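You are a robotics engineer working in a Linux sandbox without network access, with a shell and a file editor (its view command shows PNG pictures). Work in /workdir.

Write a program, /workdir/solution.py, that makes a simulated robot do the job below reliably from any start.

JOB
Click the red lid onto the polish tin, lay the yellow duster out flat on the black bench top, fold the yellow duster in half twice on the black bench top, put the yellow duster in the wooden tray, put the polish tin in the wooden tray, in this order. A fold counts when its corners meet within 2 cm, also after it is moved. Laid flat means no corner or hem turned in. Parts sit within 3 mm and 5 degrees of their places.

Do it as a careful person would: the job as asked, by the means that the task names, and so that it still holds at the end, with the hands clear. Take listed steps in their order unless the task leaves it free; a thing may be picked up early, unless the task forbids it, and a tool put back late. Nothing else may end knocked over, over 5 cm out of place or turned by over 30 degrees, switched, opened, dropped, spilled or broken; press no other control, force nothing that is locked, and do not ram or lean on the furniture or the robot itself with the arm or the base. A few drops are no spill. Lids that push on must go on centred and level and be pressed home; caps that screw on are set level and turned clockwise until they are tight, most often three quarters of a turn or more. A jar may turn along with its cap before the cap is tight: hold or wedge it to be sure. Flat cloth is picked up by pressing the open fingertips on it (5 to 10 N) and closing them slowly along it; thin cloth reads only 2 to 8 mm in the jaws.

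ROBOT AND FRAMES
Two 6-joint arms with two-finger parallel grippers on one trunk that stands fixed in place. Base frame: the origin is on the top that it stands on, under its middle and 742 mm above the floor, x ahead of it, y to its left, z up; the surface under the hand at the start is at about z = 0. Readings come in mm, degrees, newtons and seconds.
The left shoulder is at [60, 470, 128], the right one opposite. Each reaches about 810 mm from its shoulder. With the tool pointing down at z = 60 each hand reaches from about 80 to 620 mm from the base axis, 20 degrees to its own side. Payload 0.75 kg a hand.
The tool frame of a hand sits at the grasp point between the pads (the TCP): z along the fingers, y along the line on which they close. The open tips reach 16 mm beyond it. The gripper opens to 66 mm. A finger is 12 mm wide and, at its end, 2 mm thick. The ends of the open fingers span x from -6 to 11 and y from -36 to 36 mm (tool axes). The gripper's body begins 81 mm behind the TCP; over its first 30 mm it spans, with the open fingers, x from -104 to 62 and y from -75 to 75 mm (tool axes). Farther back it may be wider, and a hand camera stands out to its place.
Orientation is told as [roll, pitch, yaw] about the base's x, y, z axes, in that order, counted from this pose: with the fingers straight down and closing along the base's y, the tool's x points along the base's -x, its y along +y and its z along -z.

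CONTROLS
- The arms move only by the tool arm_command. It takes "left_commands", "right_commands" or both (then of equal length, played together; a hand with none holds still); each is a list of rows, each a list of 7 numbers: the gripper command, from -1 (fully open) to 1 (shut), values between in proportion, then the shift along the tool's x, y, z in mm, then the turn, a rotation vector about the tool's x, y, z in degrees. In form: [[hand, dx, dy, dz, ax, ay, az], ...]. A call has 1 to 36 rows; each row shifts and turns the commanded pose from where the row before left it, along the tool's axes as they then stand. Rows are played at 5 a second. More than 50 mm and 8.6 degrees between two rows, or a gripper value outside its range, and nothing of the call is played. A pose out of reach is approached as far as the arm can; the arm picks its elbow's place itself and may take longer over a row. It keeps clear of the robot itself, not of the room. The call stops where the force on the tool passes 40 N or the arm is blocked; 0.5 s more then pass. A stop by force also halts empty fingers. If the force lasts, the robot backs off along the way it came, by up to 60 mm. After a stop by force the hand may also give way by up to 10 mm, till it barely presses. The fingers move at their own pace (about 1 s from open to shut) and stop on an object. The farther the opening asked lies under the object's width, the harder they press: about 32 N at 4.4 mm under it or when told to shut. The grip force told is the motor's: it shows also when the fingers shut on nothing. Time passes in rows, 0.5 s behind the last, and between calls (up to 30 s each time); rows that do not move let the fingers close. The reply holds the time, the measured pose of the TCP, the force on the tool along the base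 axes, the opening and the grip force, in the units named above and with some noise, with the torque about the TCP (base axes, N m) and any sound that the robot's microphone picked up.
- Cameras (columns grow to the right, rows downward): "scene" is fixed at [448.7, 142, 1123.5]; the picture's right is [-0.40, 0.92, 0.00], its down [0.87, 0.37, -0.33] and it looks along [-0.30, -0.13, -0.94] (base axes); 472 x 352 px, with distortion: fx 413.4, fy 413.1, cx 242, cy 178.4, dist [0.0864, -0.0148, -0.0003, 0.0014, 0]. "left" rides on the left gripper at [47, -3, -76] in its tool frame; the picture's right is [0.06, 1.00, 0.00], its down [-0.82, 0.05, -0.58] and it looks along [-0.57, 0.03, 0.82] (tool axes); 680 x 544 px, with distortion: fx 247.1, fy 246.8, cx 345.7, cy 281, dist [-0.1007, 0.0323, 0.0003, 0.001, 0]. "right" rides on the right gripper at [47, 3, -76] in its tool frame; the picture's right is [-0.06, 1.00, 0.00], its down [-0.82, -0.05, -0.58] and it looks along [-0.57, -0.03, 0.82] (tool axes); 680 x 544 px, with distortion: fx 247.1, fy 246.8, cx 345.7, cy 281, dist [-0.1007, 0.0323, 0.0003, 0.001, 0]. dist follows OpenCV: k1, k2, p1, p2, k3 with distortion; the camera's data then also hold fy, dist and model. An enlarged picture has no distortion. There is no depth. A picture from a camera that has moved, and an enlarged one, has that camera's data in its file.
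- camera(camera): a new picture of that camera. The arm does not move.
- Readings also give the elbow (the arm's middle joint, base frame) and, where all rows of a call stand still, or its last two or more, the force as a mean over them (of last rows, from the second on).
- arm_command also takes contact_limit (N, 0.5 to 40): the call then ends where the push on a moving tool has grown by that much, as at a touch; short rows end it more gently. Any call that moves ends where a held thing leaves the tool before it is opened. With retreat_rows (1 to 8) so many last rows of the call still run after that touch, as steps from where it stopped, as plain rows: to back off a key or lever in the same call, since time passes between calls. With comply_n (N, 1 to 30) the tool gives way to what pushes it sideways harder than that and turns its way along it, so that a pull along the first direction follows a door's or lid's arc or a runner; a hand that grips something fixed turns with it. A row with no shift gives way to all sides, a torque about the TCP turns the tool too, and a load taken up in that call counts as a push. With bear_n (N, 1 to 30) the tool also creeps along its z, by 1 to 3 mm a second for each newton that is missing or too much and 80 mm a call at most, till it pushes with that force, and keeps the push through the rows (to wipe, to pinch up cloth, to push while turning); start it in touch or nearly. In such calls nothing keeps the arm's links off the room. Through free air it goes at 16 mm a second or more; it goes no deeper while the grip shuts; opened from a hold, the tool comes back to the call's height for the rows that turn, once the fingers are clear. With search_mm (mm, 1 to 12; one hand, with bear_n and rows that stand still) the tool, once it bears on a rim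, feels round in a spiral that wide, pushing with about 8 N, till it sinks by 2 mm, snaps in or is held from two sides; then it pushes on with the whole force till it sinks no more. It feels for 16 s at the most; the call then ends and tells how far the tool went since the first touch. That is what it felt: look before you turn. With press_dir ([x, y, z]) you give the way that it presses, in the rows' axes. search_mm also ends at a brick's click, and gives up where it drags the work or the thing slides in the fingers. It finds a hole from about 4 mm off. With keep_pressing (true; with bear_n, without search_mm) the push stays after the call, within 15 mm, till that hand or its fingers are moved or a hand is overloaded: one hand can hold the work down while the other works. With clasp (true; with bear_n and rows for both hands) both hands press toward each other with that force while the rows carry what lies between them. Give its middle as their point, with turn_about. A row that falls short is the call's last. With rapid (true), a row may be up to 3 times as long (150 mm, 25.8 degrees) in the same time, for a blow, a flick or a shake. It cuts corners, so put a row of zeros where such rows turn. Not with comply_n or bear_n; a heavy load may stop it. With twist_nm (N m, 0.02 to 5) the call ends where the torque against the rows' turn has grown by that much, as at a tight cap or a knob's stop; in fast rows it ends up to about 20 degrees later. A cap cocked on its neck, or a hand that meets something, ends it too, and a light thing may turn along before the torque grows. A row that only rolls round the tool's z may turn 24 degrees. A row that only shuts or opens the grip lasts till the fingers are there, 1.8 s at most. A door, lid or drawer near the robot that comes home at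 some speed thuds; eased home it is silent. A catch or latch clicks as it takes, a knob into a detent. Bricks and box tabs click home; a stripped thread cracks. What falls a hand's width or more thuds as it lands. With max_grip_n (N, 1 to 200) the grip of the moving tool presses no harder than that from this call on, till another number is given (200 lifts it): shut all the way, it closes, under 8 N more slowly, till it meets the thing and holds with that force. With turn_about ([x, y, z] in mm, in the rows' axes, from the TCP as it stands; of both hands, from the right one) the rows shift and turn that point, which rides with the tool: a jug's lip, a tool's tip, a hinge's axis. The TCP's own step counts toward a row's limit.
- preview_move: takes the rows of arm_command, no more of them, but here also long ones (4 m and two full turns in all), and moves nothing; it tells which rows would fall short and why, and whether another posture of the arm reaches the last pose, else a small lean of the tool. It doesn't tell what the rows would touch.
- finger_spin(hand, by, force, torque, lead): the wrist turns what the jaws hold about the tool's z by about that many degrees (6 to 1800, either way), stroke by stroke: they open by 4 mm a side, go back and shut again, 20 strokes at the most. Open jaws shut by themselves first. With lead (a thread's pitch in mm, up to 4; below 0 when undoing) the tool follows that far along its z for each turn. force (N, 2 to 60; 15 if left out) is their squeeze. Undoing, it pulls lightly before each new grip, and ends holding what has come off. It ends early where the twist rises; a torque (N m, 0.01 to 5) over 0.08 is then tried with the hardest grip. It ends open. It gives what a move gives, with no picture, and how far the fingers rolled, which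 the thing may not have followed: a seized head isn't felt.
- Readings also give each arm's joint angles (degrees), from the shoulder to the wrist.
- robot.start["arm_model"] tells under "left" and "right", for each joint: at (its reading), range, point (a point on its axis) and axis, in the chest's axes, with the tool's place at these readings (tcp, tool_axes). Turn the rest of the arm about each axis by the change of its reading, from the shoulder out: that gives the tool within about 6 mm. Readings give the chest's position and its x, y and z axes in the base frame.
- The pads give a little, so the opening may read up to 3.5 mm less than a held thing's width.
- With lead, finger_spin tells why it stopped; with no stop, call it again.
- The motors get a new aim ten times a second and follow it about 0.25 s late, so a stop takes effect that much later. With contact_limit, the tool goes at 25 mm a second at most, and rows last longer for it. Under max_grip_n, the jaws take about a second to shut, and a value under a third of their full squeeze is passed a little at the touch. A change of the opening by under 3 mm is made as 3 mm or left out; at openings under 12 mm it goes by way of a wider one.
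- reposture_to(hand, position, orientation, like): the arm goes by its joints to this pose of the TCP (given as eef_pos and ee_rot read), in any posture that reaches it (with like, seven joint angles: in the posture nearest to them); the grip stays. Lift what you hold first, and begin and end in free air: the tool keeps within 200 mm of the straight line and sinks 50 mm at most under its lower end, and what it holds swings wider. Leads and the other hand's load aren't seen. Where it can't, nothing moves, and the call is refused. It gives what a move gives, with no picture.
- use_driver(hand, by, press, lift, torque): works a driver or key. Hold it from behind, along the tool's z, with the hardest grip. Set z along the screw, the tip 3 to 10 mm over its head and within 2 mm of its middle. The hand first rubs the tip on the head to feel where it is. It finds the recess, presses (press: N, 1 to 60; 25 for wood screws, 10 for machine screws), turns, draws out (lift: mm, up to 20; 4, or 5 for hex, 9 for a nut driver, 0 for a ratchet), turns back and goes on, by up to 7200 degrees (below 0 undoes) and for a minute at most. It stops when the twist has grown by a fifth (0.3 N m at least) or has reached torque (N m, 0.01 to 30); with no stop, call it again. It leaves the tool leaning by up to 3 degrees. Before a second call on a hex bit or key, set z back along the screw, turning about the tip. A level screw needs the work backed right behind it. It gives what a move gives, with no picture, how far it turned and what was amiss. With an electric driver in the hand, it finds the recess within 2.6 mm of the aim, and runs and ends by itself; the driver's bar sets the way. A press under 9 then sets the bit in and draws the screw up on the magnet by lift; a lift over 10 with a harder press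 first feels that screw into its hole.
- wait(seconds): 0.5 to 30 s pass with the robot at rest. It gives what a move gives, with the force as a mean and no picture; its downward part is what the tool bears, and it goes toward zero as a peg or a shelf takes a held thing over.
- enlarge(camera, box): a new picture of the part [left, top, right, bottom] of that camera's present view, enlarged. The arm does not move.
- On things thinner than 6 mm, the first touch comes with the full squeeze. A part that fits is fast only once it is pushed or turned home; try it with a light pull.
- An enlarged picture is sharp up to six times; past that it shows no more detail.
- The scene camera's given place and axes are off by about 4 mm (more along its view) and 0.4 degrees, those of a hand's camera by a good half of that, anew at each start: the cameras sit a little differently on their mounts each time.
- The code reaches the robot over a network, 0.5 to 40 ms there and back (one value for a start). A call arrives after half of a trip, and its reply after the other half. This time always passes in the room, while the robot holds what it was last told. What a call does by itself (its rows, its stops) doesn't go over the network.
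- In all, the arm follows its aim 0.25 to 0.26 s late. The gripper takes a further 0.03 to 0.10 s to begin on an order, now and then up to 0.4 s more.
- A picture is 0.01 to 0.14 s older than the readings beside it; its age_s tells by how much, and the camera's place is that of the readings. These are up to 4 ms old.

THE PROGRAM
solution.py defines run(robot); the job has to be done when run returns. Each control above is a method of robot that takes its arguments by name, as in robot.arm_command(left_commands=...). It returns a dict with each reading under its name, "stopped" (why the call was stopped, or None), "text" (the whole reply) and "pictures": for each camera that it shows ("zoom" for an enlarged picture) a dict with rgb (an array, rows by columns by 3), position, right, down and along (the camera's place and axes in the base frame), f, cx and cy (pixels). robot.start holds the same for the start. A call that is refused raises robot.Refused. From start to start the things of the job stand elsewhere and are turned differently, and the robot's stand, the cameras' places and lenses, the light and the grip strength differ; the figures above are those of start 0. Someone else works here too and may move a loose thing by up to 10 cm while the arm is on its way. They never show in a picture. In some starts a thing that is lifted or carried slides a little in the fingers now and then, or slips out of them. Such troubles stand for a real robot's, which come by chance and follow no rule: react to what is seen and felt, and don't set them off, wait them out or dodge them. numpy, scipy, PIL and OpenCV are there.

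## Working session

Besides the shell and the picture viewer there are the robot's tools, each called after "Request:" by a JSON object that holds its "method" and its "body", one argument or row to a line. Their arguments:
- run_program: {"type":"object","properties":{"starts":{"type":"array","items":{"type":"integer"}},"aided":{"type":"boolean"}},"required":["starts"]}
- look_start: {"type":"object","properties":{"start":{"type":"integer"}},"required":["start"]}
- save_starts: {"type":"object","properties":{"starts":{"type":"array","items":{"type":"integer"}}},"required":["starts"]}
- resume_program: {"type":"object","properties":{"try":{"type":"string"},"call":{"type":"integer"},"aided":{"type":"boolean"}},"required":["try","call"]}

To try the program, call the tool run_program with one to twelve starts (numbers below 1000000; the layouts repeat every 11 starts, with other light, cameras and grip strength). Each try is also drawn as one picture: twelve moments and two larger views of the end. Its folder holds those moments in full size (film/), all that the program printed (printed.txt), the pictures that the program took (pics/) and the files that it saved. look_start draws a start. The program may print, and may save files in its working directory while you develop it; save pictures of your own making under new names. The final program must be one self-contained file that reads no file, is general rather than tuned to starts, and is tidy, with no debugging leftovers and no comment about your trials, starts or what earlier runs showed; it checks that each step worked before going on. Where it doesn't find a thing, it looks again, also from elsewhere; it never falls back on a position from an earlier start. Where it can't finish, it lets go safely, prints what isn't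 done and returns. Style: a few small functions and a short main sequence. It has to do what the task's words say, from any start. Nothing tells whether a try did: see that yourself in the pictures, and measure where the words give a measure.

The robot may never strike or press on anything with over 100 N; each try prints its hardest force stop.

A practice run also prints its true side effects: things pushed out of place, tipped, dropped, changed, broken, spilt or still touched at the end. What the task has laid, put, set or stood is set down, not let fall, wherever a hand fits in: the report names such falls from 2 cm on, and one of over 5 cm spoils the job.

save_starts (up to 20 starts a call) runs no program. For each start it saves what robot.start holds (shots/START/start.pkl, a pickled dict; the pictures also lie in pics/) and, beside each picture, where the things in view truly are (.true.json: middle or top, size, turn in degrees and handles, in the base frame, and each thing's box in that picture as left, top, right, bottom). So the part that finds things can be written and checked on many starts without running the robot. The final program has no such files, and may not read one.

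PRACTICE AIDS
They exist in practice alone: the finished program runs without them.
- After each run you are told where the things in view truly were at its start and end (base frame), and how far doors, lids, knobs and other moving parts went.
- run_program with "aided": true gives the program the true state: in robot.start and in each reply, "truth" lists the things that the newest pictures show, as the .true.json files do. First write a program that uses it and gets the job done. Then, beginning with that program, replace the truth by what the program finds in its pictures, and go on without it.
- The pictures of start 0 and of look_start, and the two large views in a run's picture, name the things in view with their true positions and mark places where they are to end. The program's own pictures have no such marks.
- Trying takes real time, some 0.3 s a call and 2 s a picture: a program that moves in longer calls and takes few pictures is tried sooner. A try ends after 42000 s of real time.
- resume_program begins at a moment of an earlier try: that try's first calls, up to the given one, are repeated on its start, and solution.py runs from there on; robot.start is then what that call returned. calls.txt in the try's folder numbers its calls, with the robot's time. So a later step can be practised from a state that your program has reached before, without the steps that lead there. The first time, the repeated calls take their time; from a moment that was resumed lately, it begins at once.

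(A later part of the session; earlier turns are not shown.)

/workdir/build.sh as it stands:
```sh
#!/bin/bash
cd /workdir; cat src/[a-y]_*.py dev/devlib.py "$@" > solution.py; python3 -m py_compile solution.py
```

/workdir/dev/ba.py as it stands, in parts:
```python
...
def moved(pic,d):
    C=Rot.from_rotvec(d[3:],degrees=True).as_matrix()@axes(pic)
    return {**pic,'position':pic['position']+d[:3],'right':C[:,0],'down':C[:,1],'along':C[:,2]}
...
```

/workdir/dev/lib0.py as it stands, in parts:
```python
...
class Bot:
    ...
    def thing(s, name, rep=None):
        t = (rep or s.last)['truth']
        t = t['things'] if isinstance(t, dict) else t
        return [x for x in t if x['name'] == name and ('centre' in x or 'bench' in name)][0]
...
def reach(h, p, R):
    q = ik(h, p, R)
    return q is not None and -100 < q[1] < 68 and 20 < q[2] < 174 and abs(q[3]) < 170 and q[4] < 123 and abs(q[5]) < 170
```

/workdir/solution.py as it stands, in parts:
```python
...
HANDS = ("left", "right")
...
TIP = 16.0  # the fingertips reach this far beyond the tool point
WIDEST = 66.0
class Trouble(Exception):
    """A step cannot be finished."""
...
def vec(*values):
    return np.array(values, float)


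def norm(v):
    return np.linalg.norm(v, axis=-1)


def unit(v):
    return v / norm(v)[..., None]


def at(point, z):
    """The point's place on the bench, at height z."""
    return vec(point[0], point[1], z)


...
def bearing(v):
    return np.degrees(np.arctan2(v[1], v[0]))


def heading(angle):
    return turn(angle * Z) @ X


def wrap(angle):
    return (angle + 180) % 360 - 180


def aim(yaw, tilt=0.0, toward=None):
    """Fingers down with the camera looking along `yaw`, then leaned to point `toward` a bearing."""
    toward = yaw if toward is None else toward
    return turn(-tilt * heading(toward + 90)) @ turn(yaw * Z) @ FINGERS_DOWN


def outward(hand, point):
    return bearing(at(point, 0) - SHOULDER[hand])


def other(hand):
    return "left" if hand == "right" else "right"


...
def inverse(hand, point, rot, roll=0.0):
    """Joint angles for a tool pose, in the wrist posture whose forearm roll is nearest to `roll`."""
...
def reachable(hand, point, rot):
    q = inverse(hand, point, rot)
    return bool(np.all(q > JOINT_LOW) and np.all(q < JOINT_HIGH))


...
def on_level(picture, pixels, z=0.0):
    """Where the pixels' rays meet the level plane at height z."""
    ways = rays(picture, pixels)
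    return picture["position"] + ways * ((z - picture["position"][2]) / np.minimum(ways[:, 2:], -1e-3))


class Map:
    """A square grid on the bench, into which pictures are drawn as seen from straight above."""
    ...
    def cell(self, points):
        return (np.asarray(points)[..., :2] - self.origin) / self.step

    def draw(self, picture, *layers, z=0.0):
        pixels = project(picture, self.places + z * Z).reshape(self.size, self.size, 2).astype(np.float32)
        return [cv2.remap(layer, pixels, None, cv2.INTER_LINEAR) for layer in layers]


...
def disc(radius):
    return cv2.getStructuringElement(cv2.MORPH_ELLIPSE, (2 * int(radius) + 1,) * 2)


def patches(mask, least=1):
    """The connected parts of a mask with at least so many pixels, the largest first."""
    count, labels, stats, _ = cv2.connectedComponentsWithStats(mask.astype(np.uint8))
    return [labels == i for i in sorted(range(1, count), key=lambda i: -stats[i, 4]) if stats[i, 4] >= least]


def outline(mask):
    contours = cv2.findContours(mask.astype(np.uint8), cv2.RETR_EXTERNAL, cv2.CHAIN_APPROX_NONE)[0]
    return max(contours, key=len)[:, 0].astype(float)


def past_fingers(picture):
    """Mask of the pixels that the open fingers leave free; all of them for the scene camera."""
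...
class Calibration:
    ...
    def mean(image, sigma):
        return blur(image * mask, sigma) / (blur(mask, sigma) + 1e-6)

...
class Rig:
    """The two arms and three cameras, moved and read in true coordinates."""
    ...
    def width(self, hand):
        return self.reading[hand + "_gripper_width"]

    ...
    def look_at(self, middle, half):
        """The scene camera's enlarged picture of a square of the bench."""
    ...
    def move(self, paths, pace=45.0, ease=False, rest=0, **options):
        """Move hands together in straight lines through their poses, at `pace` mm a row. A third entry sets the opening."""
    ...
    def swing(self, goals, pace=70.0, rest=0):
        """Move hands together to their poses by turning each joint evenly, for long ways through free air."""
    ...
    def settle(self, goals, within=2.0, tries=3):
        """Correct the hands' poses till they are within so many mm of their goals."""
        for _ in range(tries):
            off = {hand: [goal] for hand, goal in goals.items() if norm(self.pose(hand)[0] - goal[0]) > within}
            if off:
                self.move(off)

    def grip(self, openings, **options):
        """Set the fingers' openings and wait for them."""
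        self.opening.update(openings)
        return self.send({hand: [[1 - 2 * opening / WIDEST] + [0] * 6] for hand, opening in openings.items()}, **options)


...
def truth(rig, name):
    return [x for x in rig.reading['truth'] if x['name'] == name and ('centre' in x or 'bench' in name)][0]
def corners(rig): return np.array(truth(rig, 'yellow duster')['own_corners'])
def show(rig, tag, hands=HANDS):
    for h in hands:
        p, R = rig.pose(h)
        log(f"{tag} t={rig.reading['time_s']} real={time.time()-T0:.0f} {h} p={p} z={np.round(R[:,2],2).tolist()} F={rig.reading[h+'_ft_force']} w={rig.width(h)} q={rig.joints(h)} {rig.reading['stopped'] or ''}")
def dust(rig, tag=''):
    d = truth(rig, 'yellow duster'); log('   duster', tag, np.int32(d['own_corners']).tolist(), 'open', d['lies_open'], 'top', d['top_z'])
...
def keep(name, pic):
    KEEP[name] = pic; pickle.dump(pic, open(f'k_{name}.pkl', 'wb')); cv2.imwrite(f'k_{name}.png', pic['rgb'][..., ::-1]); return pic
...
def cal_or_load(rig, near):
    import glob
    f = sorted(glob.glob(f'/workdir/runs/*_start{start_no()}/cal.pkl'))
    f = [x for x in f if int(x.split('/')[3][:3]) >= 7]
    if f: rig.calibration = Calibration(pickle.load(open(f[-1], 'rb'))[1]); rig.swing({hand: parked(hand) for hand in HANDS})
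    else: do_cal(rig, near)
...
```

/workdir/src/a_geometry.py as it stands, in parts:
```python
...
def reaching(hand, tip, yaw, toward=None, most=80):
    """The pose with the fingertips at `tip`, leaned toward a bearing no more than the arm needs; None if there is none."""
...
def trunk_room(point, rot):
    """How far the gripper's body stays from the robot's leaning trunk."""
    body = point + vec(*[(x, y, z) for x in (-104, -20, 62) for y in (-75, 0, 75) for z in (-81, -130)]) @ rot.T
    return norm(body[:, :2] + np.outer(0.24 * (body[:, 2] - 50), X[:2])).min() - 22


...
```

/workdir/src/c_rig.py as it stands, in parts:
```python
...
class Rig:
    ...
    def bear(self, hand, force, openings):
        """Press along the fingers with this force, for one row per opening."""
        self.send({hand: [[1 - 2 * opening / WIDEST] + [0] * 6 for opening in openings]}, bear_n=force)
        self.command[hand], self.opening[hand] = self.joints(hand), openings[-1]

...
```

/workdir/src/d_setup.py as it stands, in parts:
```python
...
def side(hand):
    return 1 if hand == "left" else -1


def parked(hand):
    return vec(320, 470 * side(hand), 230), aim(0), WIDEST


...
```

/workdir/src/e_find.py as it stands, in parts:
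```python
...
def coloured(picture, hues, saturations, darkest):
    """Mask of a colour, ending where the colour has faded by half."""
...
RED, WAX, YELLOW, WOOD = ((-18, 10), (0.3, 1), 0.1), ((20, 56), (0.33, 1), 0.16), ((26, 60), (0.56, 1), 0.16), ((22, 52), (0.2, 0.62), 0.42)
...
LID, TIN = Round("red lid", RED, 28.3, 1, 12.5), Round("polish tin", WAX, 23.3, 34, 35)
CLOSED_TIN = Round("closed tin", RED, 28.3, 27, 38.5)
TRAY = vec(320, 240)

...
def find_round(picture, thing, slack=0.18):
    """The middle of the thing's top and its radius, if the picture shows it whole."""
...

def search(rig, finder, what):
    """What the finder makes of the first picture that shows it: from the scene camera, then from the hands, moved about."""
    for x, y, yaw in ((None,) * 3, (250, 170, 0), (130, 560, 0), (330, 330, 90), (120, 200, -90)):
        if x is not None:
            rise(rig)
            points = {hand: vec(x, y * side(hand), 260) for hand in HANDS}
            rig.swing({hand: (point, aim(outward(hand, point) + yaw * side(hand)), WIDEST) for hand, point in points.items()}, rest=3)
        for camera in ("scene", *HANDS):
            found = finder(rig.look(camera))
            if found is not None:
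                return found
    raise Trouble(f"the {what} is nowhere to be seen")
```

```bash
cd /workdir && python3 - <<'EOF'
p='src/d_setup.py'; s=open(p).read()
s=s.replace('''    return vec(320, 470 * side(hand), 230), aim(0), WIDEST
''','''    return vec(280, 490 * side(hand), 220), aim(0), WIDEST


def rise(rig, height=130.0):
    """Bring hands that are low straight up."""
    low = {hand: [(at(point, height), rot)] for hand in HANDS for point, rot in [rig.pose(hand)] if point[2] < height - 10}
    for hand, [(point, rot)] in low.items():
        if not reachable(hand, point, rot):
            low[hand] = [(point - 50 * heading(outward(hand, point)), rot)]
    if low:
        rig.move(low)


def park(rig, rest=0):
    rise(rig)
    away = {hand: parked(hand) for hand in HANDS if norm(rig.pose(hand)[0] - parked(hand)[0]) > 20 or rig.opening[hand] < WIDEST}
    if away:
        rig.swing(away, rest=rest)
''')
open(p,'w').write(s)
p='src/e_find.py'; s=open(p).read()
s=s.replace("outward(hand, point) + yaw * side(hand)), WIDEST)","outward(hand, point) + yaw * side(hand)))")
s=s.replace('''def search(rig''','''def find_duster(picture, z=3.0):
    """The outline of the duster, as points on the level z."""
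    for patch in patches(cv2.morphologyEx(np.uint8(coloured(picture, *YELLOW)), cv2.MORPH_OPEN, disc(1)), 100)[:3]:
        points = on_level(picture, outline(patch), z)
        if 3500 < area(points) < 130000 and -260 < points[:, 0].mean() < 580:
            return points
    return None


def area(points):
    return cv2.contourArea(np.float32(points[:, :2]))


def depth(points, spot):
    """How far a spot lies inside an outline."""
    return cv2.pointPolygonTest(np.float32(points[:, :2]), (float(spot[0]), float(spot[1])), True)


def search(rig''')
open(p,'w').write(s)
EOF
cat > src/f_tin.py <<'EOF'


# ---------------------------------------------------------------- the tin

def facing(hand, point):
    return aim(outward(hand, point))


def sight(rig, hand, thing, place=None):
    """Hover over a round thing till the hand's camera has it right below. The middle of its top."""
    for _ in range(6):
        if place is None:
            place = search(rig, lambda picture: find_round(picture, thing), thing.name)[0]
        hover = at(place, thing.top + 60), facing(hand, place), WIDEST
        if norm(rig.pose(hand)[0] - hover[0]) > 90:
            rise(rig)
            rig.swing({hand: (at(place, 130), *hover[1:])})
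        rig.move({hand: [hover]}, pace=25, ease=True, rest=2)
        found = find_round(rig.look(hand), thing, 0.1)
        if found and norm(found[0] - place) < 15:
            return found[0]
        place = found and found[0]
    raise Trouble(f"the {thing.name} cannot be made out from above")


def take(rig, hand, thing, height):
    """Close the fingers round a thing, their tips at this height."""
    for _ in range(4):
        place = sight(rig, hand, thing)
        above, down = [(at(place, z + TIP), facing(hand, place)) for z in (thing.top + 6, height)]
        rig.move({hand: [above]}, pace=20, ease=True)
        rig.settle({hand: above}, 1.5, 5)
        rig.move({hand: [down]}, pace=8)
        if rig.settle({hand: down}, 2.5, 2):
            rig.grip({hand: 0})
            if holds_round(rig, hand):
                return place
            rig.grip({hand: WIDEST})
    raise Trouble(f"the {thing.name} cannot be grasped")


def holds_round(rig, hand):
    return 50 < rig.width(hand) < 61


def carry(rig, hand, tip_goal, height):
    """Lift what the hand holds till the fingertips are at `height`, and take it over to a place. True if it is still held."""
    point, rot = rig.pose(hand)
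    lifted = point + (height + TIP - point[2]) * Z
    path = [reaching(hand, at(spot, height), outward(hand, spot)) for spot in np.linspace(lifted, tip_goal, 4)[1:]]
    rig.move({hand: [(lifted, rot)]}, pace=15)
    if holds_round(rig, hand):
        rig.move({hand: path}, pace=30, rest=2)
    return holds_round(rig, hand)


def lid_in_hand(rig, hand, picture, held):
    """The middle of the held lid's top in the tool's axes, starting from a guess."""
    point, rot = rig.pose(hand)
    top = (point + rot @ held)[2]
    found = find_round(picture, LID._replace(low=top - 11.5, top=top))
    if found is None:
        return held
    return rot.T @ (picture["position"] + (found[0] - picture["position"]) * HELD_LID_RADIUS / found[1] - point)


def seat_lid(rig, hand, tin, held):
    """Lower the lid over the tin's neck, trying a little to the side where it lands on the rim. True once it is over."""
    rot = facing(hand, tin)

    def lid_top():
        point, now = rig.pose(hand)
        return (point + now @ held)[2]

    for miss in (0, 0, 1.5, 1.5, 1.5, 2.5, 2.5, 2.5):
        rig.turns = getattr(rig, "turns", 0) + 1
        middle = tin + miss * heading(130 * rig.turns)
        over, entering, down = [(at(middle, top) - rot @ held, rot) for top in (52, 46.5, 41.5)]
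        rig.move({hand: [(over[0] + 3 * Z, rot)]}, pace=20, ease=True)
        rig.settle({hand: over}, 0.9, 8); log('   over', rig.pose(hand)[0] - over[0])
        rig.move({hand: [entering]}, pace=3); log('   entering', rig.pose(hand)[0] - entering[0], rig.reading[hand + '_ft_force'])
        rig.move({hand: [down]}, pace=3); log('   down', rig.pose(hand)[0] - down[0], rig.reading[hand + '_ft_force'])
        if not holds_round(rig, hand):
            return False
        if lid_top() < 44:
            return True
    return False


def put_lid_on(rig, hand):
    """Take the lid and set it on the tin. True if it sits there."""
    tin = sight(rig, hand, TIN)
    lid = take(rig, hand, LID, 3.0)
    point, rot = rig.pose(hand)
    held = rot.T @ (lid - point) * vec(1, 0, 1); log('held guess', held)
    for _ in range(4):
        if not carry(rig, hand, tin + 52 * heading(outward(hand, tin)), 62):
            break
        picture = rig.look(hand); keep('tinview', picture)
        found = find_round(picture, TIN); log('tin', tin, 'found', found)
        if found and norm(found[0] - tin) < 8:
            held = lid_in_hand(rig, hand, picture, held); log('held', held)
            if seat_lid(rig, hand, found[0], held):
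                rig.grip({hand: WIDEST})
                return True
            break
        tin = (found or search(rig, lambda view: find_round(view, TIN), TIN.name))[0]
    if holds_round(rig, hand) and carry(rig, hand, tin + 110 * heading(outward(hand, tin) + 120 * side(hand)), 50):
        rig.move({hand: [(at(rig.pose(hand)[0], point[2]), rig.pose(hand)[1])]}, pace=10)
    rig.grip({hand: WIDEST})
    return False


def press_lid(rig, hand):
    """Press on the middle of the lid with the shut fingers. True if it clicked."""
    lid = sight(rig, hand, CLOSED_TIN, at(rig.pose(hand)[0], CLOSED_TIN.top))
    over = lid + (TIP + 5) * Z, facing(hand, lid), 0.0
    rig.move({hand: [(over[0] + 15 * Z, *over[1:])]}, pace=10, rest=2)
    rig.settle({hand: over}, 2)
    for force in (5, 14, 22, 30):
        if not clicked(rig):
            rig.bear(hand, force, [0] * 5); log('press', force, rig.pose(hand)[0] - lid, rig.heard)
    rig.move({hand: [(over[0] + 20 * Z, over[1])]}, pace=15)
    return clicked(rig)


def clicked(rig):
    return "snap" in rig.heard or "click" in rig.heard


def close_tin(rig, hand):
    for _ in range(4):
        rig.heard = ""
        if put_lid_on(rig, hand) and (press_lid(rig, hand) or press_lid(rig, hand)):
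            return
    raise Trouble("the lid has not clicked")


def move_tin(rig, hand, goal, lift):
    """Stand the closed tin at a place, lifting it by so much on the way. True if it got there."""
    take(rig, hand, CLOSED_TIN, 16.0)
    arrived = carry(rig, hand, goal, 16 + lift)
    if arrived:
        rig.move({hand: [(at(goal, goal[2] + 15 + TIP), facing(hand, goal))]}, pace=8, ease=True)
    rig.grip({hand: WIDEST})
    rise(rig)
    return arrived
EOF
sed -i 's/^TRAY = vec(320, 240)/HELD_LID_RADIUS = 27.9\nTRAY = vec(320, 240)/' src/e_find.py
cat > src/g_cloth.py <<'EOF'


# ---------------------------------------------------------------- handling the duster

SIDE = 300.0  # the duster's side
INSET = 14.0  # a pinch lies this far from either edge of a corner
PINCH = 34.0  # the fingers' opening for a pinch


def survey(rig, z=3.0):
    """With the hands out of the way, the duster's outline."""
    park(rig, rest=2)
    rough = search(rig, lambda picture: find_duster(picture, z), "duster")
    middle, radius = cv2.minEnclosingCircle(np.float32(rough[:, :2]))
    picture = rig.look_at(at(middle, 0), radius + 35); rig.last = picture
    points = find_duster(picture, z)
    return rough if points is None or area(points) < 0.6 * area(rough) else points


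def pinch_poses(hand, spot, closing):
    """Poses to pinch at a spot, the fingers closing along a bearing or near it, each with how awkward it is."""
    for off in (0, 20, -20, 45, -45, 90):
        for yaw in (closing + off + 90, closing + off - 90):
            toward = yaw if abs(wrap(yaw - outward(hand, spot))) < 90 else yaw + 180
            pose = reaching(hand, at(spot, 0), yaw, toward, 46)
            if pose and trunk_room(*pose) > 8:
                lean = np.degrees(np.arccos(np.clip(-pose[1][2, 2], -1, 1)))
                yield abs(off) / 2 + lean + abs(wrap(yaw - outward(hand, spot))) / 10, yaw, pose


def still_there(picture, points, spot):
    """Whether a hand's picture shows the duster round a spot as its outline says."""
    grid = Map(spot, 60, 2)
    seen, free = grid.draw(picture, np.float32(coloured(picture, *YELLOW)), np.float32(past_fingers(picture)), z=points[0, 2])
    expected = cv2.fillPoly(np.zeros(seen.shape, np.uint8), [np.int32(grid.cell(points))], 1)
    sure = (free > 0.99) & (cv2.morphologyEx(expected, cv2.MORPH_GRADIENT, disc(4)) == 0)
    wrong = sure & ((seen > 0.5) != (expected > 0)); log('   wrong', wrong.sum(), 'of', (sure & (expected > 0)).sum())
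    return wrong.sum() < 60 + 0.3 * (sure & (expected > 0)).sum()


def backed(pose, way):
    return pose[0] - way * pose[1][:, 2], pose[1]


def holds_cloth(rig, hands):
    return all(rig.width(hand) > 0.6 for hand in hands)


def pinch(rig, poses, points, opening=PINCH):
    """Press the open fingertips on the cloth and shut them, unless it has been moved. True if every hand holds."""
    rig.swing({hand: (*backed(pose, 110), WIDEST) for hand, pose in poses.items()})
    rig.move({hand: [backed(pose, 65)] for hand, pose in poses.items()}, rest=2)
    if not all(still_there(keep(f'{rig.count}pre{hand}', rig.look(hand)), points, pose[0] + TIP * pose[1][:, 2]) for hand, pose in poses.items()):
        return False
    rig.move({hand: [(*backed(pose, 40), opening), backed(pose, 14)] for hand, pose in poses.items()}, pace=15)
    rig.settle({hand: backed(pose, 12) for hand, pose in poses.items()}, 2.5)
    for hand, pose in poses.items():
        rig.move({hand: [backed(pose, 3)]}, pace=8)
        rig.bear(hand, 6, [opening, opening, 0]); log('   pinched', hand, rig.pose(hand)[0] - pose[0], rig.width(hand), rig.reading[hand + '_ft_force'], rig.reading['stopped'], rig.reading['time_s'])
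    rig.move({hand: [backed(pose, 20)] for hand, pose in poses.items()}, pace=10, rest=1); log('   lifted', [rig.width(hand) for hand in poses])
    return holds_cloth(rig, poses)


def let_go(rig, hands):
    rig.grip({hand: 44 for hand in hands})
    rig.move({hand: [backed(rig.pose(hand), 60)] for hand in hands}, pace=20)


def route(hand, tips, yaws):
    """Poses that take the fingertips through these points, or None if the arm cannot do it."""
    poses = [reaching(hand, tip, yaw) for tip, yaw in zip(tips, yaws)]
    return None if any(pose is None for pose in poses) else poses


def trail(rig, hand, start, end, height):
    """Hang the held duster over one place and draw it down along the bench to another."""
    point, rot = rig.pose(hand)
    tips = [at(point, 130), *np.linspace(at(point, 200), at(start, height), 5)[1:]]
    slope = np.linspace(at(start, height), at(end, 25), 9)[1:]
    roll = wrap(bearing(-rot[:, 0]) - outward(hand, point))
    yaws = [outward(hand, tip) + roll * 0.6 ** i for i, tip in enumerate([*tips, *slope])]
    poses = route(hand, [*tips, *slope], yaws)
    if rig.move({hand: poses[:len(tips)]}, pace=40, rest=5) and holds_cloth(rig, [hand]):
        show(rig, 'hang', [hand]); rig.look('scene'); dust(rig, 'hang')
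        rig.move({hand: poses[len(tips):]}, pace=30)
    show(rig, 'trailed', [hand])
    let_go(rig, [hand])


def fetch(rig, hand, points):
    """Grab the heap where it is nearest to the free bench and draw it out there."""
    s = side(hand)
    grid = Map(points.mean(0), 200, 5)
    spots = [spot for spot in grid.places.reshape(-1, 3) if depth(points, spot) > 20]
    spot = min(spots, key=lambda spot: abs(spot[0] - 230) + 0.3 * abs(spot[1] - 200 * s) + 5 * max(0, 150 - norm(spot + 25 * X)))
    toward = 180 - 30 * -s if spot[0] < 230 else outward(hand, spot)
    rot = aim(outward(hand, spot) + 85 * s * (spot[0] < 0), 24, toward)
    pose = at(spot, 8) - TIP * rot[:, 2], rot; log('heap', spot, trunk_room(*pose), inverse(hand, *pose))
    rig.swing({hand: (vec(np.clip(spot[0], 80, 400), 230 * s, 220), aim(bearing(-rot[:, 0])))})
    rig.move({hand: [backed(pose, 130)]}, rest=2)
    if not still_there(keep(f'{rig.count}pre{hand}', rig.look(hand)), points, spot):
        return
    rig.move({hand: [pose]}, pace=25)
    rig.grip({hand: 0}); show(rig, 'heap', [hand])
    rig.move({hand: [backed(pose, 130), (vec(np.clip(spot[0], 80, 400), 230 * s, 330), aim(bearing(-rot[:, 0])))]}, pace=35)
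    if holds_cloth(rig, [hand]):
        trail(rig, hand, vec(240, 400 * s), vec(240, 10 * s), 380)


def sheet_paths(near, spots, span, drop):
    """Fingertip paths that lift two pinched spots, hang the duster between them and draw it onto the bench toward the robot.

    The spots are held `span` apart across the way; the far hand's spot lies `drop` lower on the cloth.
    """
    far, s = other(near), side(near)
    middle, line = (spots[near] + spots[far]) / 2, spots[near] - spots[far]
    twist = wrap(90 * s - bearing(line))
    paths = {near: [], far: []}

    def add(middle, line, turned):
        for hand, sign in ((near, 0.5), (far, -0.5)):
            paths[hand].append((middle + sign * line, turned))

    for share, z in ((0, 0.25), (0.15, 0.55), (0.35, 0.8), (0.6, 1), (0.8, 1), (1, 1)):
        length = norm(line) + share * (np.hypot(span, drop) - norm(line)) - 8 * (share < 1)
        slant = np.arctan2(drop, span) * share
        add(at(middle + share * (vec(470, 140 * s, 0) - middle), z * (320 - drop / 2)),
            length * (np.cos(slant) * heading(bearing(line) + share * twist) + np.sin(slant) * Z), share * twist)
    for share in np.linspace(0, 1, 9)[1:]:
        top = vec(470 - 368 * share, 140 * s, 320 - 308 * share)
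        down = min(abs(drop) * np.cos(share * np.pi / 2), top[2] - 12)
        lag = vec(np.sqrt(drop ** 2 - down ** 2), 0, -down)
        add(top + lag / 2, span * s * Y - np.sign(drop) * lag, twist)
    return paths


def plan_sheet(near, points, ends, span=None, high=None):
    """Pinch poses and routes that lay the duster out from the two ends of one of its edges; None if out of reach."""
    far = other(near)
    ends = dict(zip((far, near), sorted(ends, key=lambda end: end[1] * side(near))))
    along = unit(ends[near] - ends[far])
    inward = np.cross(Z, along) * np.sign(np.cross(along, points.mean(0) - ends[far])[2])
    spots = {hand: at(ends[hand] + INSET * (inward + sign * along), 0) for hand, sign in ((far, 1), (near, -1))}
    length, drop = norm(spots[near] - spots[far]), 0.0
    if high is not None and length > SIDE - 2 * INSET:
        span = SIDE - 2 * INSET
        drop = np.sqrt(length ** 2 - span ** 2) * (1 if norm(high - ends[near]) < norm(high - ends[far]) else -1)
    paths, plan = sheet_paths(near, spots, span or length, drop), {}
    for hand in HANDS:
        for _, yaw, pose in sorted(pinch_poses(hand, spots[hand], bearing(inward)), key=lambda option: option[0]):
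            poses = route(hand, [tip for tip, _ in paths[hand]], [yaw + turned for _, turned in paths[hand]])
            if poses:
                plan[hand] = pose, poses
                break
    log('plan', spots, 'length', length, 'drop', drop, list(plan))
    return plan if len(plan) == 2 else None


def lay_sheet(rig, plan, points):
    """True if both hands held on till the duster was down."""
    held = pinch(rig, {hand: plan[hand][0] for hand in HANDS}, points)
    held = held and rig.move({hand: plan[hand][1][:6] for hand in HANDS}, pace=35, rest=5) and holds_cloth(rig, HANDS)
    show(rig, 'hang'); keep(f'{rig.count}hang', rig.look('scene')); dust(rig, 'hang')
    held = held and rig.move({hand: plan[hand][1][6:] for hand in HANDS}, pace=25)
    if held:
        rig.move({hand: [(plan[hand][1][-1][0] - 6 * Z, plan[hand][1][-1][1])] for hand in HANDS}, pace=10)
        show(rig, 'laid')
    for hand in HANDS:
        if not held and holds_cloth(rig, [hand]) and rig.pose(hand)[0][2] > 80:
            rig.swing({other(hand): parked(other(hand))})
            trail(rig, hand, vec(240, 200 * side(rig.near)), vec(240, 0), 330)
    let_go(rig, HANDS)
    return held


def straight_edges(points, least=150):
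    """Pairs of corners of the outline's hull between which the outline runs nearly straight, the longest first."""
    hull = cv2.approxPolyDP(cv2.convexHull(np.float32(points[:, :2])), 7, True)[:, 0]
    edges = []
    for a, b in zip(hull, np.roll(hull, -1, 0)):
        a, b = at(a, 0), at(b, 0)
        if norm(b - a) > least:
            edges.append((a, b, max(-depth(points, spot) for spot in np.linspace(a, b, 20))))
    return sorted(edges, key=lambda edge: -norm(edge[1] - edge[0]))
EOF
cat > dev/e8.py <<'EOF'
def look(rig, z=3.0):
    rig.count += 1; points = survey(rig, z); keep(f'{rig.count}lie', rig.last); rig.look('scene'); dust(rig, f'LIE {rig.count} t={rig.reading["time_s"]} area={area(points)/900:.0f}')
    pickle.dump((points, corners(rig)), open(f't_{rig.count}lie.pkl', 'wb')); return points
def kite(rig, near, points, far_from):
    s = side(near); tip = points[norm(points - far_from).argmax()]; close = points[norm(points - tip) < 45]
    inward = unit(at(close.mean(0) - tip, 0)); spot = at(tip + 19*inward, 0); log('KITE tip', tip)
    opts = sorted([o for c in (45, -45) for o in pinch_poses(near, spot, bearing(inward) + c)], key=lambda o: o[0])
    if opts and pinch(rig, {near: opts[0][2]}, points):
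        trail(rig, near, vec(135, -10*s), vec(335, 375*s), 425); return vec(335, 375*s, 0)
    let_go(rig, [near])
def run(robot):
    rig = Rig(robot); rig.count = 0; park(rig)
    tray = search(rig, find_tray, 'tray'); near = rig.near = 'right' if tray[0][1] > 0 else 'left'; s = side(near)
    cal_or_load(rig, near)
    try:
        close_tin(rig, near); log('closed', rig.reading['time_s']); move_tin(rig, near, vec(300, 550*s, 0), 14)
    except Trouble as t: log('TROUBLE', t)
    for i in range(3):
        points = look(rig, 20)
        if area(points) > 0 and 60 < points[:, 0].mean() < 400: break
        fetch(rig, near, points)
    last, apex = vec(240, 10*s, 0), None; mode = 'kite'
    for it in range(6):
        if it: points = look(rig)
        C = corners(rig)
        if truth(rig, 'yellow duster')['lies_open'] > 0.97: log('FLAT'); break
        if mode == 'kite':
            apex = kite(rig, near, points, last); mode = 'side' if apex is not None else 'kite'; continue
        plan = None; E = straight_edges(points); log('edges', [(np.int32(a[:2]).tolist(), np.int32(b[:2]).tolist(), int(norm(a - b)), int(d)) for a, b, d in E])
        free = [k for k in range(4) if C[k][2] < 8 and depth(points, C[k]) < 10]
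        pairs = [(C[k], C[(k + 1) % 4]) for k in free if (k + 1) % 4 in free and norm(C[k] - C[(k + 1) % 4]) > 265]
        for a, b in sorted(pairs, key=lambda p: -(p[0] + p[1])[0]):
            a, b = [at(points[norm(points - c).argmin()], 0) for c in (a, b)]
            plan = plan or plan_sheet(near, points, (a, b), span=SIDE - 2*INSET)
        log('true pairs', len(pairs), plan is not None)
        for a, b, d in E:
            if plan is None and mode == 'side' and min(norm(a - apex), norm(b - apex)) < 60 and norm(a - b) > 240: plan = plan_sheet(near, points, (a, b), high=apex)
        for a, b, d in E:
            if plan is None and (a + b)[0] > 330 and norm(a - b) > 200: plan = plan_sheet(near, points, (a, b))
        if plan is None:
            apex = kite(rig, near, points, vec(100, -100*s, 0)); mode = 'side' if apex is not None else 'kite'; continue
        if lay_sheet(rig, plan, points): mode = 'free'
    look(rig)
EOF
./build.sh dev/e8.py; cat > dev/t1.py <<'EOF'
import sys; exec(open('solution.py').read())
def log(*a): print(*a)
for near in ('right','left'):
    s=side(near); m=vec(1,-s,1)
    sq=np.array([vec(90,10,3),vec(390,10,3),vec(390,-290,3),vec(90,-290,3)])*m
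    for ends,high in (((sq[1],sq[2]),None),((sq[0],sq[3]),None),((sq[0],sq[1]),None),((vec(345,-390,0)*m,vec(260,-70,0)*m),vec(345,-390,0)*m),((vec(345,-390,0)*m,vec(130,-140,0)*m),vec(345,-390,0)*m),((vec(380,-10,0)*m,vec(280,-290,0)*m),None),((vec(280,-10,0)*m,vec(380,-290,0)*m),None)):
        p=plan_sheet(near,sq,ends,high=high)
        if p and near=='right':
            for h in HANDS: print('   ',h,[int(np.degrees(np.arccos(-x[1][2,2]*.99999))) for x in [p[h][0]]+p[h][1]],[int(inverse(h,*x)[5]) for x in [p[h][0]]+p[h][1]],int(min(trunk_room(*x) for x in p[h][1])))
    for st,en,hh in ((vec(135,-10*s),vec(335,375*s),425),(vec(240,400*s),vec(240,10*s),380)):
        tips=np.linspace(at(st,hh),at(en,25),9); r=route(near,tips,[outward(near,t) for t in tips]); print(r and [int(np.degrees(np.arccos(-x[1][2,2]*.99999))) for x in r])
EOF
cd /workdir && python3 dev/t1.py
```

```text
plan {'left': array([376.,  -4.,   0.]), 'right': array([ 376., -276.,    0.])} length 272.0 drop 0.0 ['left', 'right']
    left [0, 2, 14, 28, 40, 42, 44, 32, 20, 10, 0, 0, 0, 0, 0] [33, 33, 34, 36, 37, 39, 40, 37, 33, 29, 25, 20, 15, 10, 5] 25
    right [0, 0, 0, 0, 2, 4, 8, 0, 0, 0, 0, 0, 0, 0, 0] [-58, -57, -59, -60, -62, -63, -64, -61, -58, -54, -49, -42, -34, -24, -12] 154
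plan {'left': array([104.,  -4.,   0.]), 'right': array([ 104., -276.,    0.])} length 272.0 drop 0.0 ['left', 'right']
    left [0, 0, 0, 8, 28, 36, 44, 32, 20, 10, 0, 0, 0, 0, 0] [5, 5, 11, 19, 28, 35, 40, 37, 33, 29, 25, 20, 15, 10, 5] 25
    right [0, 0, 0, 0, 0, 0, 8, 0, 0, 0, 0, 0, 0, 0, 0] [-12, -12, -26, -40, -53, -59, -64, -61, -58, -54, -49, -42, -34, -24, -12] 154
plan {'left': array([104.,  -4.,   0.]), 'right': array([376.,  -4.,   0.])} length 272.0 drop 0.0 ['left', 'right']
    left [0, 0, 0, 0, 20, 30, 44, 32, 20, 10, 0, 0, 0, 0, 0] [-84, -84, -65, -40, -7, 17, 40, 37, 33, 29, 25, 20, 15, 10, 5] 25
    right [0, 0, 4, 8, 14, 10, 8, 0, 0, 0, 0, 0, 0, 0, 0] [-124, -123, -116, -105, -90, -78, -64, -61, -58, -54, -49, -42, -34, -24, -12] 154
plan {'left': array([250.1, -87.1,   0. ]), 'right': array([ 327.9, -380.1,    0. ])} length 303.09666262286606 drop 133.72952887496277 ['left', 'right']
    left [2, 6, 12, 16, 24, 24, 26, 20, 12, 8, 2, 0, 0, 0, 0] [4, 3, 9, 17, 26, 33, 40, 39, 37, 36, 34, 31, 28, 24, 20] 154
    right [0, 0, 0, 0, 0, 0, 8, 0, 0, 0, 0, 0, 0, 0, 0] [-86, -85, -82, -78, -72, -68, -64, -61, -58, -54, -49, -42, -34, -24, -12] 154
plan {'left': array([ 149.7, -141.5,    0. ]), 'right': array([ 346.5, -370.3,    0. ])} length 301.73474187595093 drop 130.61337777940946 ['left', 'right']
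    left [12, 14, 14, 16, 22, 24, 26, 20, 14, 8, 2, 0, 0, 0, 0] [-36, -32, -21, -6, 12, 26, 40, 39, 37, 36, 33, 31, 28, 24, 20] 119
    right [0, 0, 0, 0, 0, 0, 8, 0, 0, 0, 0, 0, 0, 0, 0] [-111, -110, -104, -95, -84, -74, -64, -61, -58, -54, -49, -42, -34, -24, -12] 154
plan {'left': array([362.1, -18.5,   0. ]), 'right': array([ 271.5, -272.1,    0. ])} length 269.3213749463701 drop 0.0 ['left', 'right']
    left [0, 4, 14, 28, 40, 42, 44, 32, 20, 10, 0, 0, 0, 0, 0] [51, 51, 49, 47, 45, 42, 40, 37, 33, 29, 25, 20, 15, 10, 5] 26
    right [0, 0, 0, 0, 0, 2, 8, 0, 0, 0, 0, 0, 0, 0, 0] [-27, -26, -33, -41, -51, -57, -64, -61, -58, -54, -49, -42, -34, -24, -12] 153
plan {'left': array([271.5, -27.9,   0. ]), 'right': array([ 362.1, -281.5,    0. ])} length 269.3213749463701 drop 0.0 ['left', 'right']
    left [0, 0, 8, 22, 36, 40, 44, 32, 20, 10, 0, 0, 0, 0, 0] [3, 3, 9, 16, 26, 33, 40, 37, 33, 29, 25, 20, 15, 10, 5] 26
    right [0, 0, 0, 0, 2, 4, 8, 0, 0, 0, 0, 0, 0, 0, 0] [-77, -77, -75, -73, -69, -67, -64, -61, -58, -54, -49, -42, -34, -24, -12] 153
[38, 18, 0, 0, 0, 0, 0, 0, 0]
[8, 0, 0, 0, 0, 0, 0, 0, 0]
plan {'right': array([376.,   4.,   0.]), 'left': array([376., 276.,   0.])} length 272.0 drop 0.0 ['left', 'right']
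plan {'right': array([104.,   4.,   0.]), 'left': array([104., 276.,   0.])} length 272.0 drop 0.0 ['left', 'right']
plan {'right': array([104.,   4.,   0.]), 'left': array([376.,   4.,   0.])} length 272.0 drop 0.0 ['left', 'right']
plan {'right': array([250.1,  87.1,   0. ]), 'left': array([327.9, 380.1,   0. ])} length 303.09666262286606 drop 133.72952887496277 ['left', 'right']
plan {'right': array([149.7, 141.5,   0. ]), 'left': array([346.5, 370.3,   0. ])} length 301.73474187595093 drop 130.61337777940946 ['left', 'right']
plan {'right': array([362.1,  18.5,   0. ]), 'left': array([271.5, 272.1,   0. ])} length 269.3213749463701 drop 0.0 ['left', 'right']
plan {'right': array([271.5,  27.9,   0. ]), 'left': array([362.1, 281.5,   0. ])} length 269.3213749463701 drop 0.0 ['left', 'right']
[38, 18, 0, 0, 0, 0, 0, 0, 0]
[8, 0, 0, 0, 0, 0, 0, 0, 0]
```

```bash
cd /workdir && sed -i "s/^f=Fake/G['still_there']=lambda *a:True\nf=Fake/" dev/fake.py && python3 dev/fake.py 1 2>&1 | tail -20; cut -c1-200 /tmp/dry_start1/log.txt | head -40; python3 dev/fake.py 7 2>&1 | tail -20; grep heap /tmp/dry_start7/log.txt | head -2
```

```text
time 237.99999999999983 calls 132
TROUBLE the polish tin cannot be made out from above
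   duster LIE 1 t=14.499999999999998 area=21 [[-80, -84, 1], [-99, 50, 2], [-107, -101, 10], [-190, -172, 1]] open 0.22 top 59.0
heap [-139.2 -104.4    0. ] 0.6831701953748706 [110.9  12.5 120.   29.1  31.8  54.5]
heap t=20.699999999999996 real=1 right p=[-136.6 -106.4   21.6] z=[-0.35, 0.2, -0.91] F=[0.0, 1.3, -0.3] w=3 q=[109.1  12.8 119.2  33.3  33.1  51.6] 
hang t=28.099999999999994 real=1 right p=[ 240.  -400.7  396.2] z=[0.13, 0.05, -0.99] F=[0.0, 1.3, -0.3] w=3 q=[ 19.6 -25.6  81.    4.1 117.6   4.6] 
   duster hang [[-80, -84, 1], [-99, 50, 2], [-107, -101, 10], [-190, -172, 1]] open 0.22 top 59.0
trailed t=33.39999999999999 real=1 right p=[238.1  -7.2  39. ] z=[0.0, 0.0, -1.0] F=[0.0, 1.3, -0.3] w=3 q=[67.3 34.2 75.6  3.9 70.8 -2.3] 
   duster LIE 2 t=39.199999999999996 area=21 [[-80, -84, 1], [-99, 50, 2], [-107, -101, 10], [-190, -172, 1]] open 0.22 top 59.0
heap [-139.2 -104.4    0. ] 0.6831701953748706 [110.9  12.5 120.   29.1  31.8  54.5]
heap t=45.4 real=1 right p=[-136.6 -106.4   21.6] z=[-0.35, 0.2, -0.91] F=[0.0, 1.3, -0.3] w=3 q=[109.1  12.8 119.2  33.3  33.1  51.6] 
hang t=52.8 real=1 right p=[ 240.  -400.7  396.2] z=[0.13, 0.05, -0.99] F=[0.0, 1.3, -0.3] w=3 q=[ 19.6 -25.6  81.    4.1 117.6   4.6] 
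   duster hang [[-80, -84, 1], [-99, 50, 2], [-107, -101, 10], [-190, -172, 1]] open 0.22 top 59.0
trailed t=58.099999999999994 real=1 right p=[238.1  -7.2  39. ] z=[0.0, 0.0, -1.0] F=[0.0, 1.3, -0.3] w=3 q=[67.3 34.2 75.6  3.9 70.8 -2.3] 
   duster LIE 3 t=63.9 area=21 [[-80, -84, 1], [-99, 50, 2], [-107, -101, 10], [-190, -172, 1]] open 0.22 top 59.0
heap [-139.2 -104.4    0. ] 0.6831701953748706 [110.9  12.5 120.   29.1  31.8  54.5]
heap t=70.10000000000001 real=1 right p=[-136.6 -106.4   21.6] z=[-0.35, 0.2, -0.91] F=[0.0, 1.3, -0.3] w=3 q=[109.1  12.8 119.2  33.3  33.1  51.6] 
hang t=77.50000000000001 real=1 right p=[ 240.  -400.7  396.2] z=[0.13, 0.05, -0.99] F=[0.0, 1.3, -0.3] w=3 q=[ 19.6 -25.6  81.    4.1 117.6   4.6] 
   duster hang [[-80, -84, 1], [-99, 50, 2], [-107, -101, 10], [-190, -172, 1]] open 0.22 top 59.0
trailed t=82.80000000000001 real=1 right p=[238.1  -7.2  39. ] z=[0.0, 0.0, -1.0] F=[0.0, 1.3, -0.3] w=3 q=[67.3 34.2 75.6  3.9 70.8 -2.3] 
KITE tip [-201.9 -175.5   20. ]
   pinched right [ 0.6 -3.7 -2. ] 3 [0.0, 1.3, -0.3] None 93.80000000000001
   lifted [3]
hang t=99.80000000000001 real=1 right p=[135.3  -2.  439.1] z=[0.1, 0.61, -0.79] F=[0.0, 1.3, -0.3] w=3 q=[78.6 11.7 39.2  4.6 91.4  1.5] 
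   duster hang [[-80, -84, 1], [-99, 50, 2], [-107, -101, 10], [-190, -172, 1]] open 0.22 top 59.0
trailed t=105.10000000000001 real=1 right p=[ 332.4 -377.3   36.9] z=[-0.01, -0.0, -1.0] F=[0.0, 1.3, -0.3] w=3 q=[ 17.8   0.7 128.5   4.1  52.3  -1.2] 
   duster LIE 4 t=109.50000000000001 area=21 [[-80, -84, 1], [-99, 50, 2], [-107, -101, 10], [-190, -172, 1]] open 0.22 top 59.0
edges [([-197, 2], [-203, -173], 176, 13), ([-203, -173], [-70, -93], 155, 11)]
true pairs 0 False
KITE tip [-203.5 -173.6    3. ]
   pinched right [ 0.5 -3.7 -2. ] 3 [0.0, 1.3, -0.3] None 119.50000000000001
   lifted [3]
hang t=125.50000000000001 real=1 right p=[135.3  -2.  439.1] z=[0.1, 0.61, -0.79] F=[0.0, 1.3, -0.3] w=3 q=[78.6 11.7 39.2  4.6 91.4  1.3] 
   duster hang [[-80, -84, 1], [-99, 50, 2], [-107, -101, 10], [-190, -172, 1]] open 0.22 top 59.0
trailed t=130.8 real=1 right p=[ 332.4 -377.3   36.9] z=[-0.01, -0.0, -1.0] F=[0.0, 1.3, -0.3] w=3 q=[ 17.8   0.7 128.5   4.1  52.3  -1.2] 
   duster LIE 5 t=135.2 area=21 [[-80, -84, 1], [-99, 50, 2], [-107, -101, 10], [-190, -172, 1]] open 0.22 top 59.0
edges [([-197, 2], [-203, -173], 176, 13), ([-203, -173], [-70, -93], 155, 11)]
true pairs 0 False
KITE tip [-203.5 -173.6    3. ]
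   pinched right [ 0.5 -3.7 -2. ] 3 [0.0, 1.3, -0.3] None 145.19999999999996
   lifted [3]
time 257.60000000000014 calls 134
heap [437.4  13.    0. ] 303.9213689523161 [-50.4  37.8  76.4   0.   41.8  -0. ]
heap t=53.40000000000001 real=1 left p=[436.7  18.6  20.7] z=[0.26, -0.31, -0.91] F=[0.1, 0.2, -0.5] w=3 q=[-50.1  38.2  76.   -0.1  41.7   0.2] 
```

```bash
cd /workdir && python3 - <<'EOF'
p='src/g_cloth.py'; s=open(p).read()
s=s.replace('''    toward = 180 - 30 * -s if spot[0] < 230 else outward(hand, spot)
    rot = aim(outward(hand, spot) + 85 * s * (spot[0] < 0), 24, toward)
''','''    rot = aim(0, 24, -140 * s) if spot[0] < 30 else aim(outward(hand, spot), 24)
''')
open(p,'w').write(s)
EOF
./build.sh dev/e8.py; for n in 1 2 6 9 10; do python3 dev/fake.py $n 2>&1 | tail -3; grep 'heap \[' /tmp/dry_start$n/log.txt | head -1; done; free -m
```

```text
time 237.99999999999983 calls 132
heap [-139.2 -104.4    0. ] 30.97897372663617 [113.1  11.2 121.9  23.8  27.2  93.8]
time 307.0999999999999 calls 189
heap [-140.9 -147.1    0. ] 73.67053608674848 [116.6   5.6 130.2  23.7  23.7  96.6]
time 303.5999999999999 calls 186
heap [-159.3 -110.2    0. ] 39.8154931772871 [116.6  11.7 121.2  21.3  26.4  99.2]
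time 300.99999999999994 calls 186
heap [-123.2 -119.4    0. ] 48.126599954721115 [111.5   8.3 126.3  26.   26.3  90.1]
time 270.09999999999997 calls 169
heap [-147.  -149.5    0. ] 76.34655360752734 [117.9   5.7 130.1  22.7  23.4  98.6]
               total        used        free      shared  buff/cache   available
Mem:            3984         399        3108          13         700        3585
Swap:              0           0           0
```

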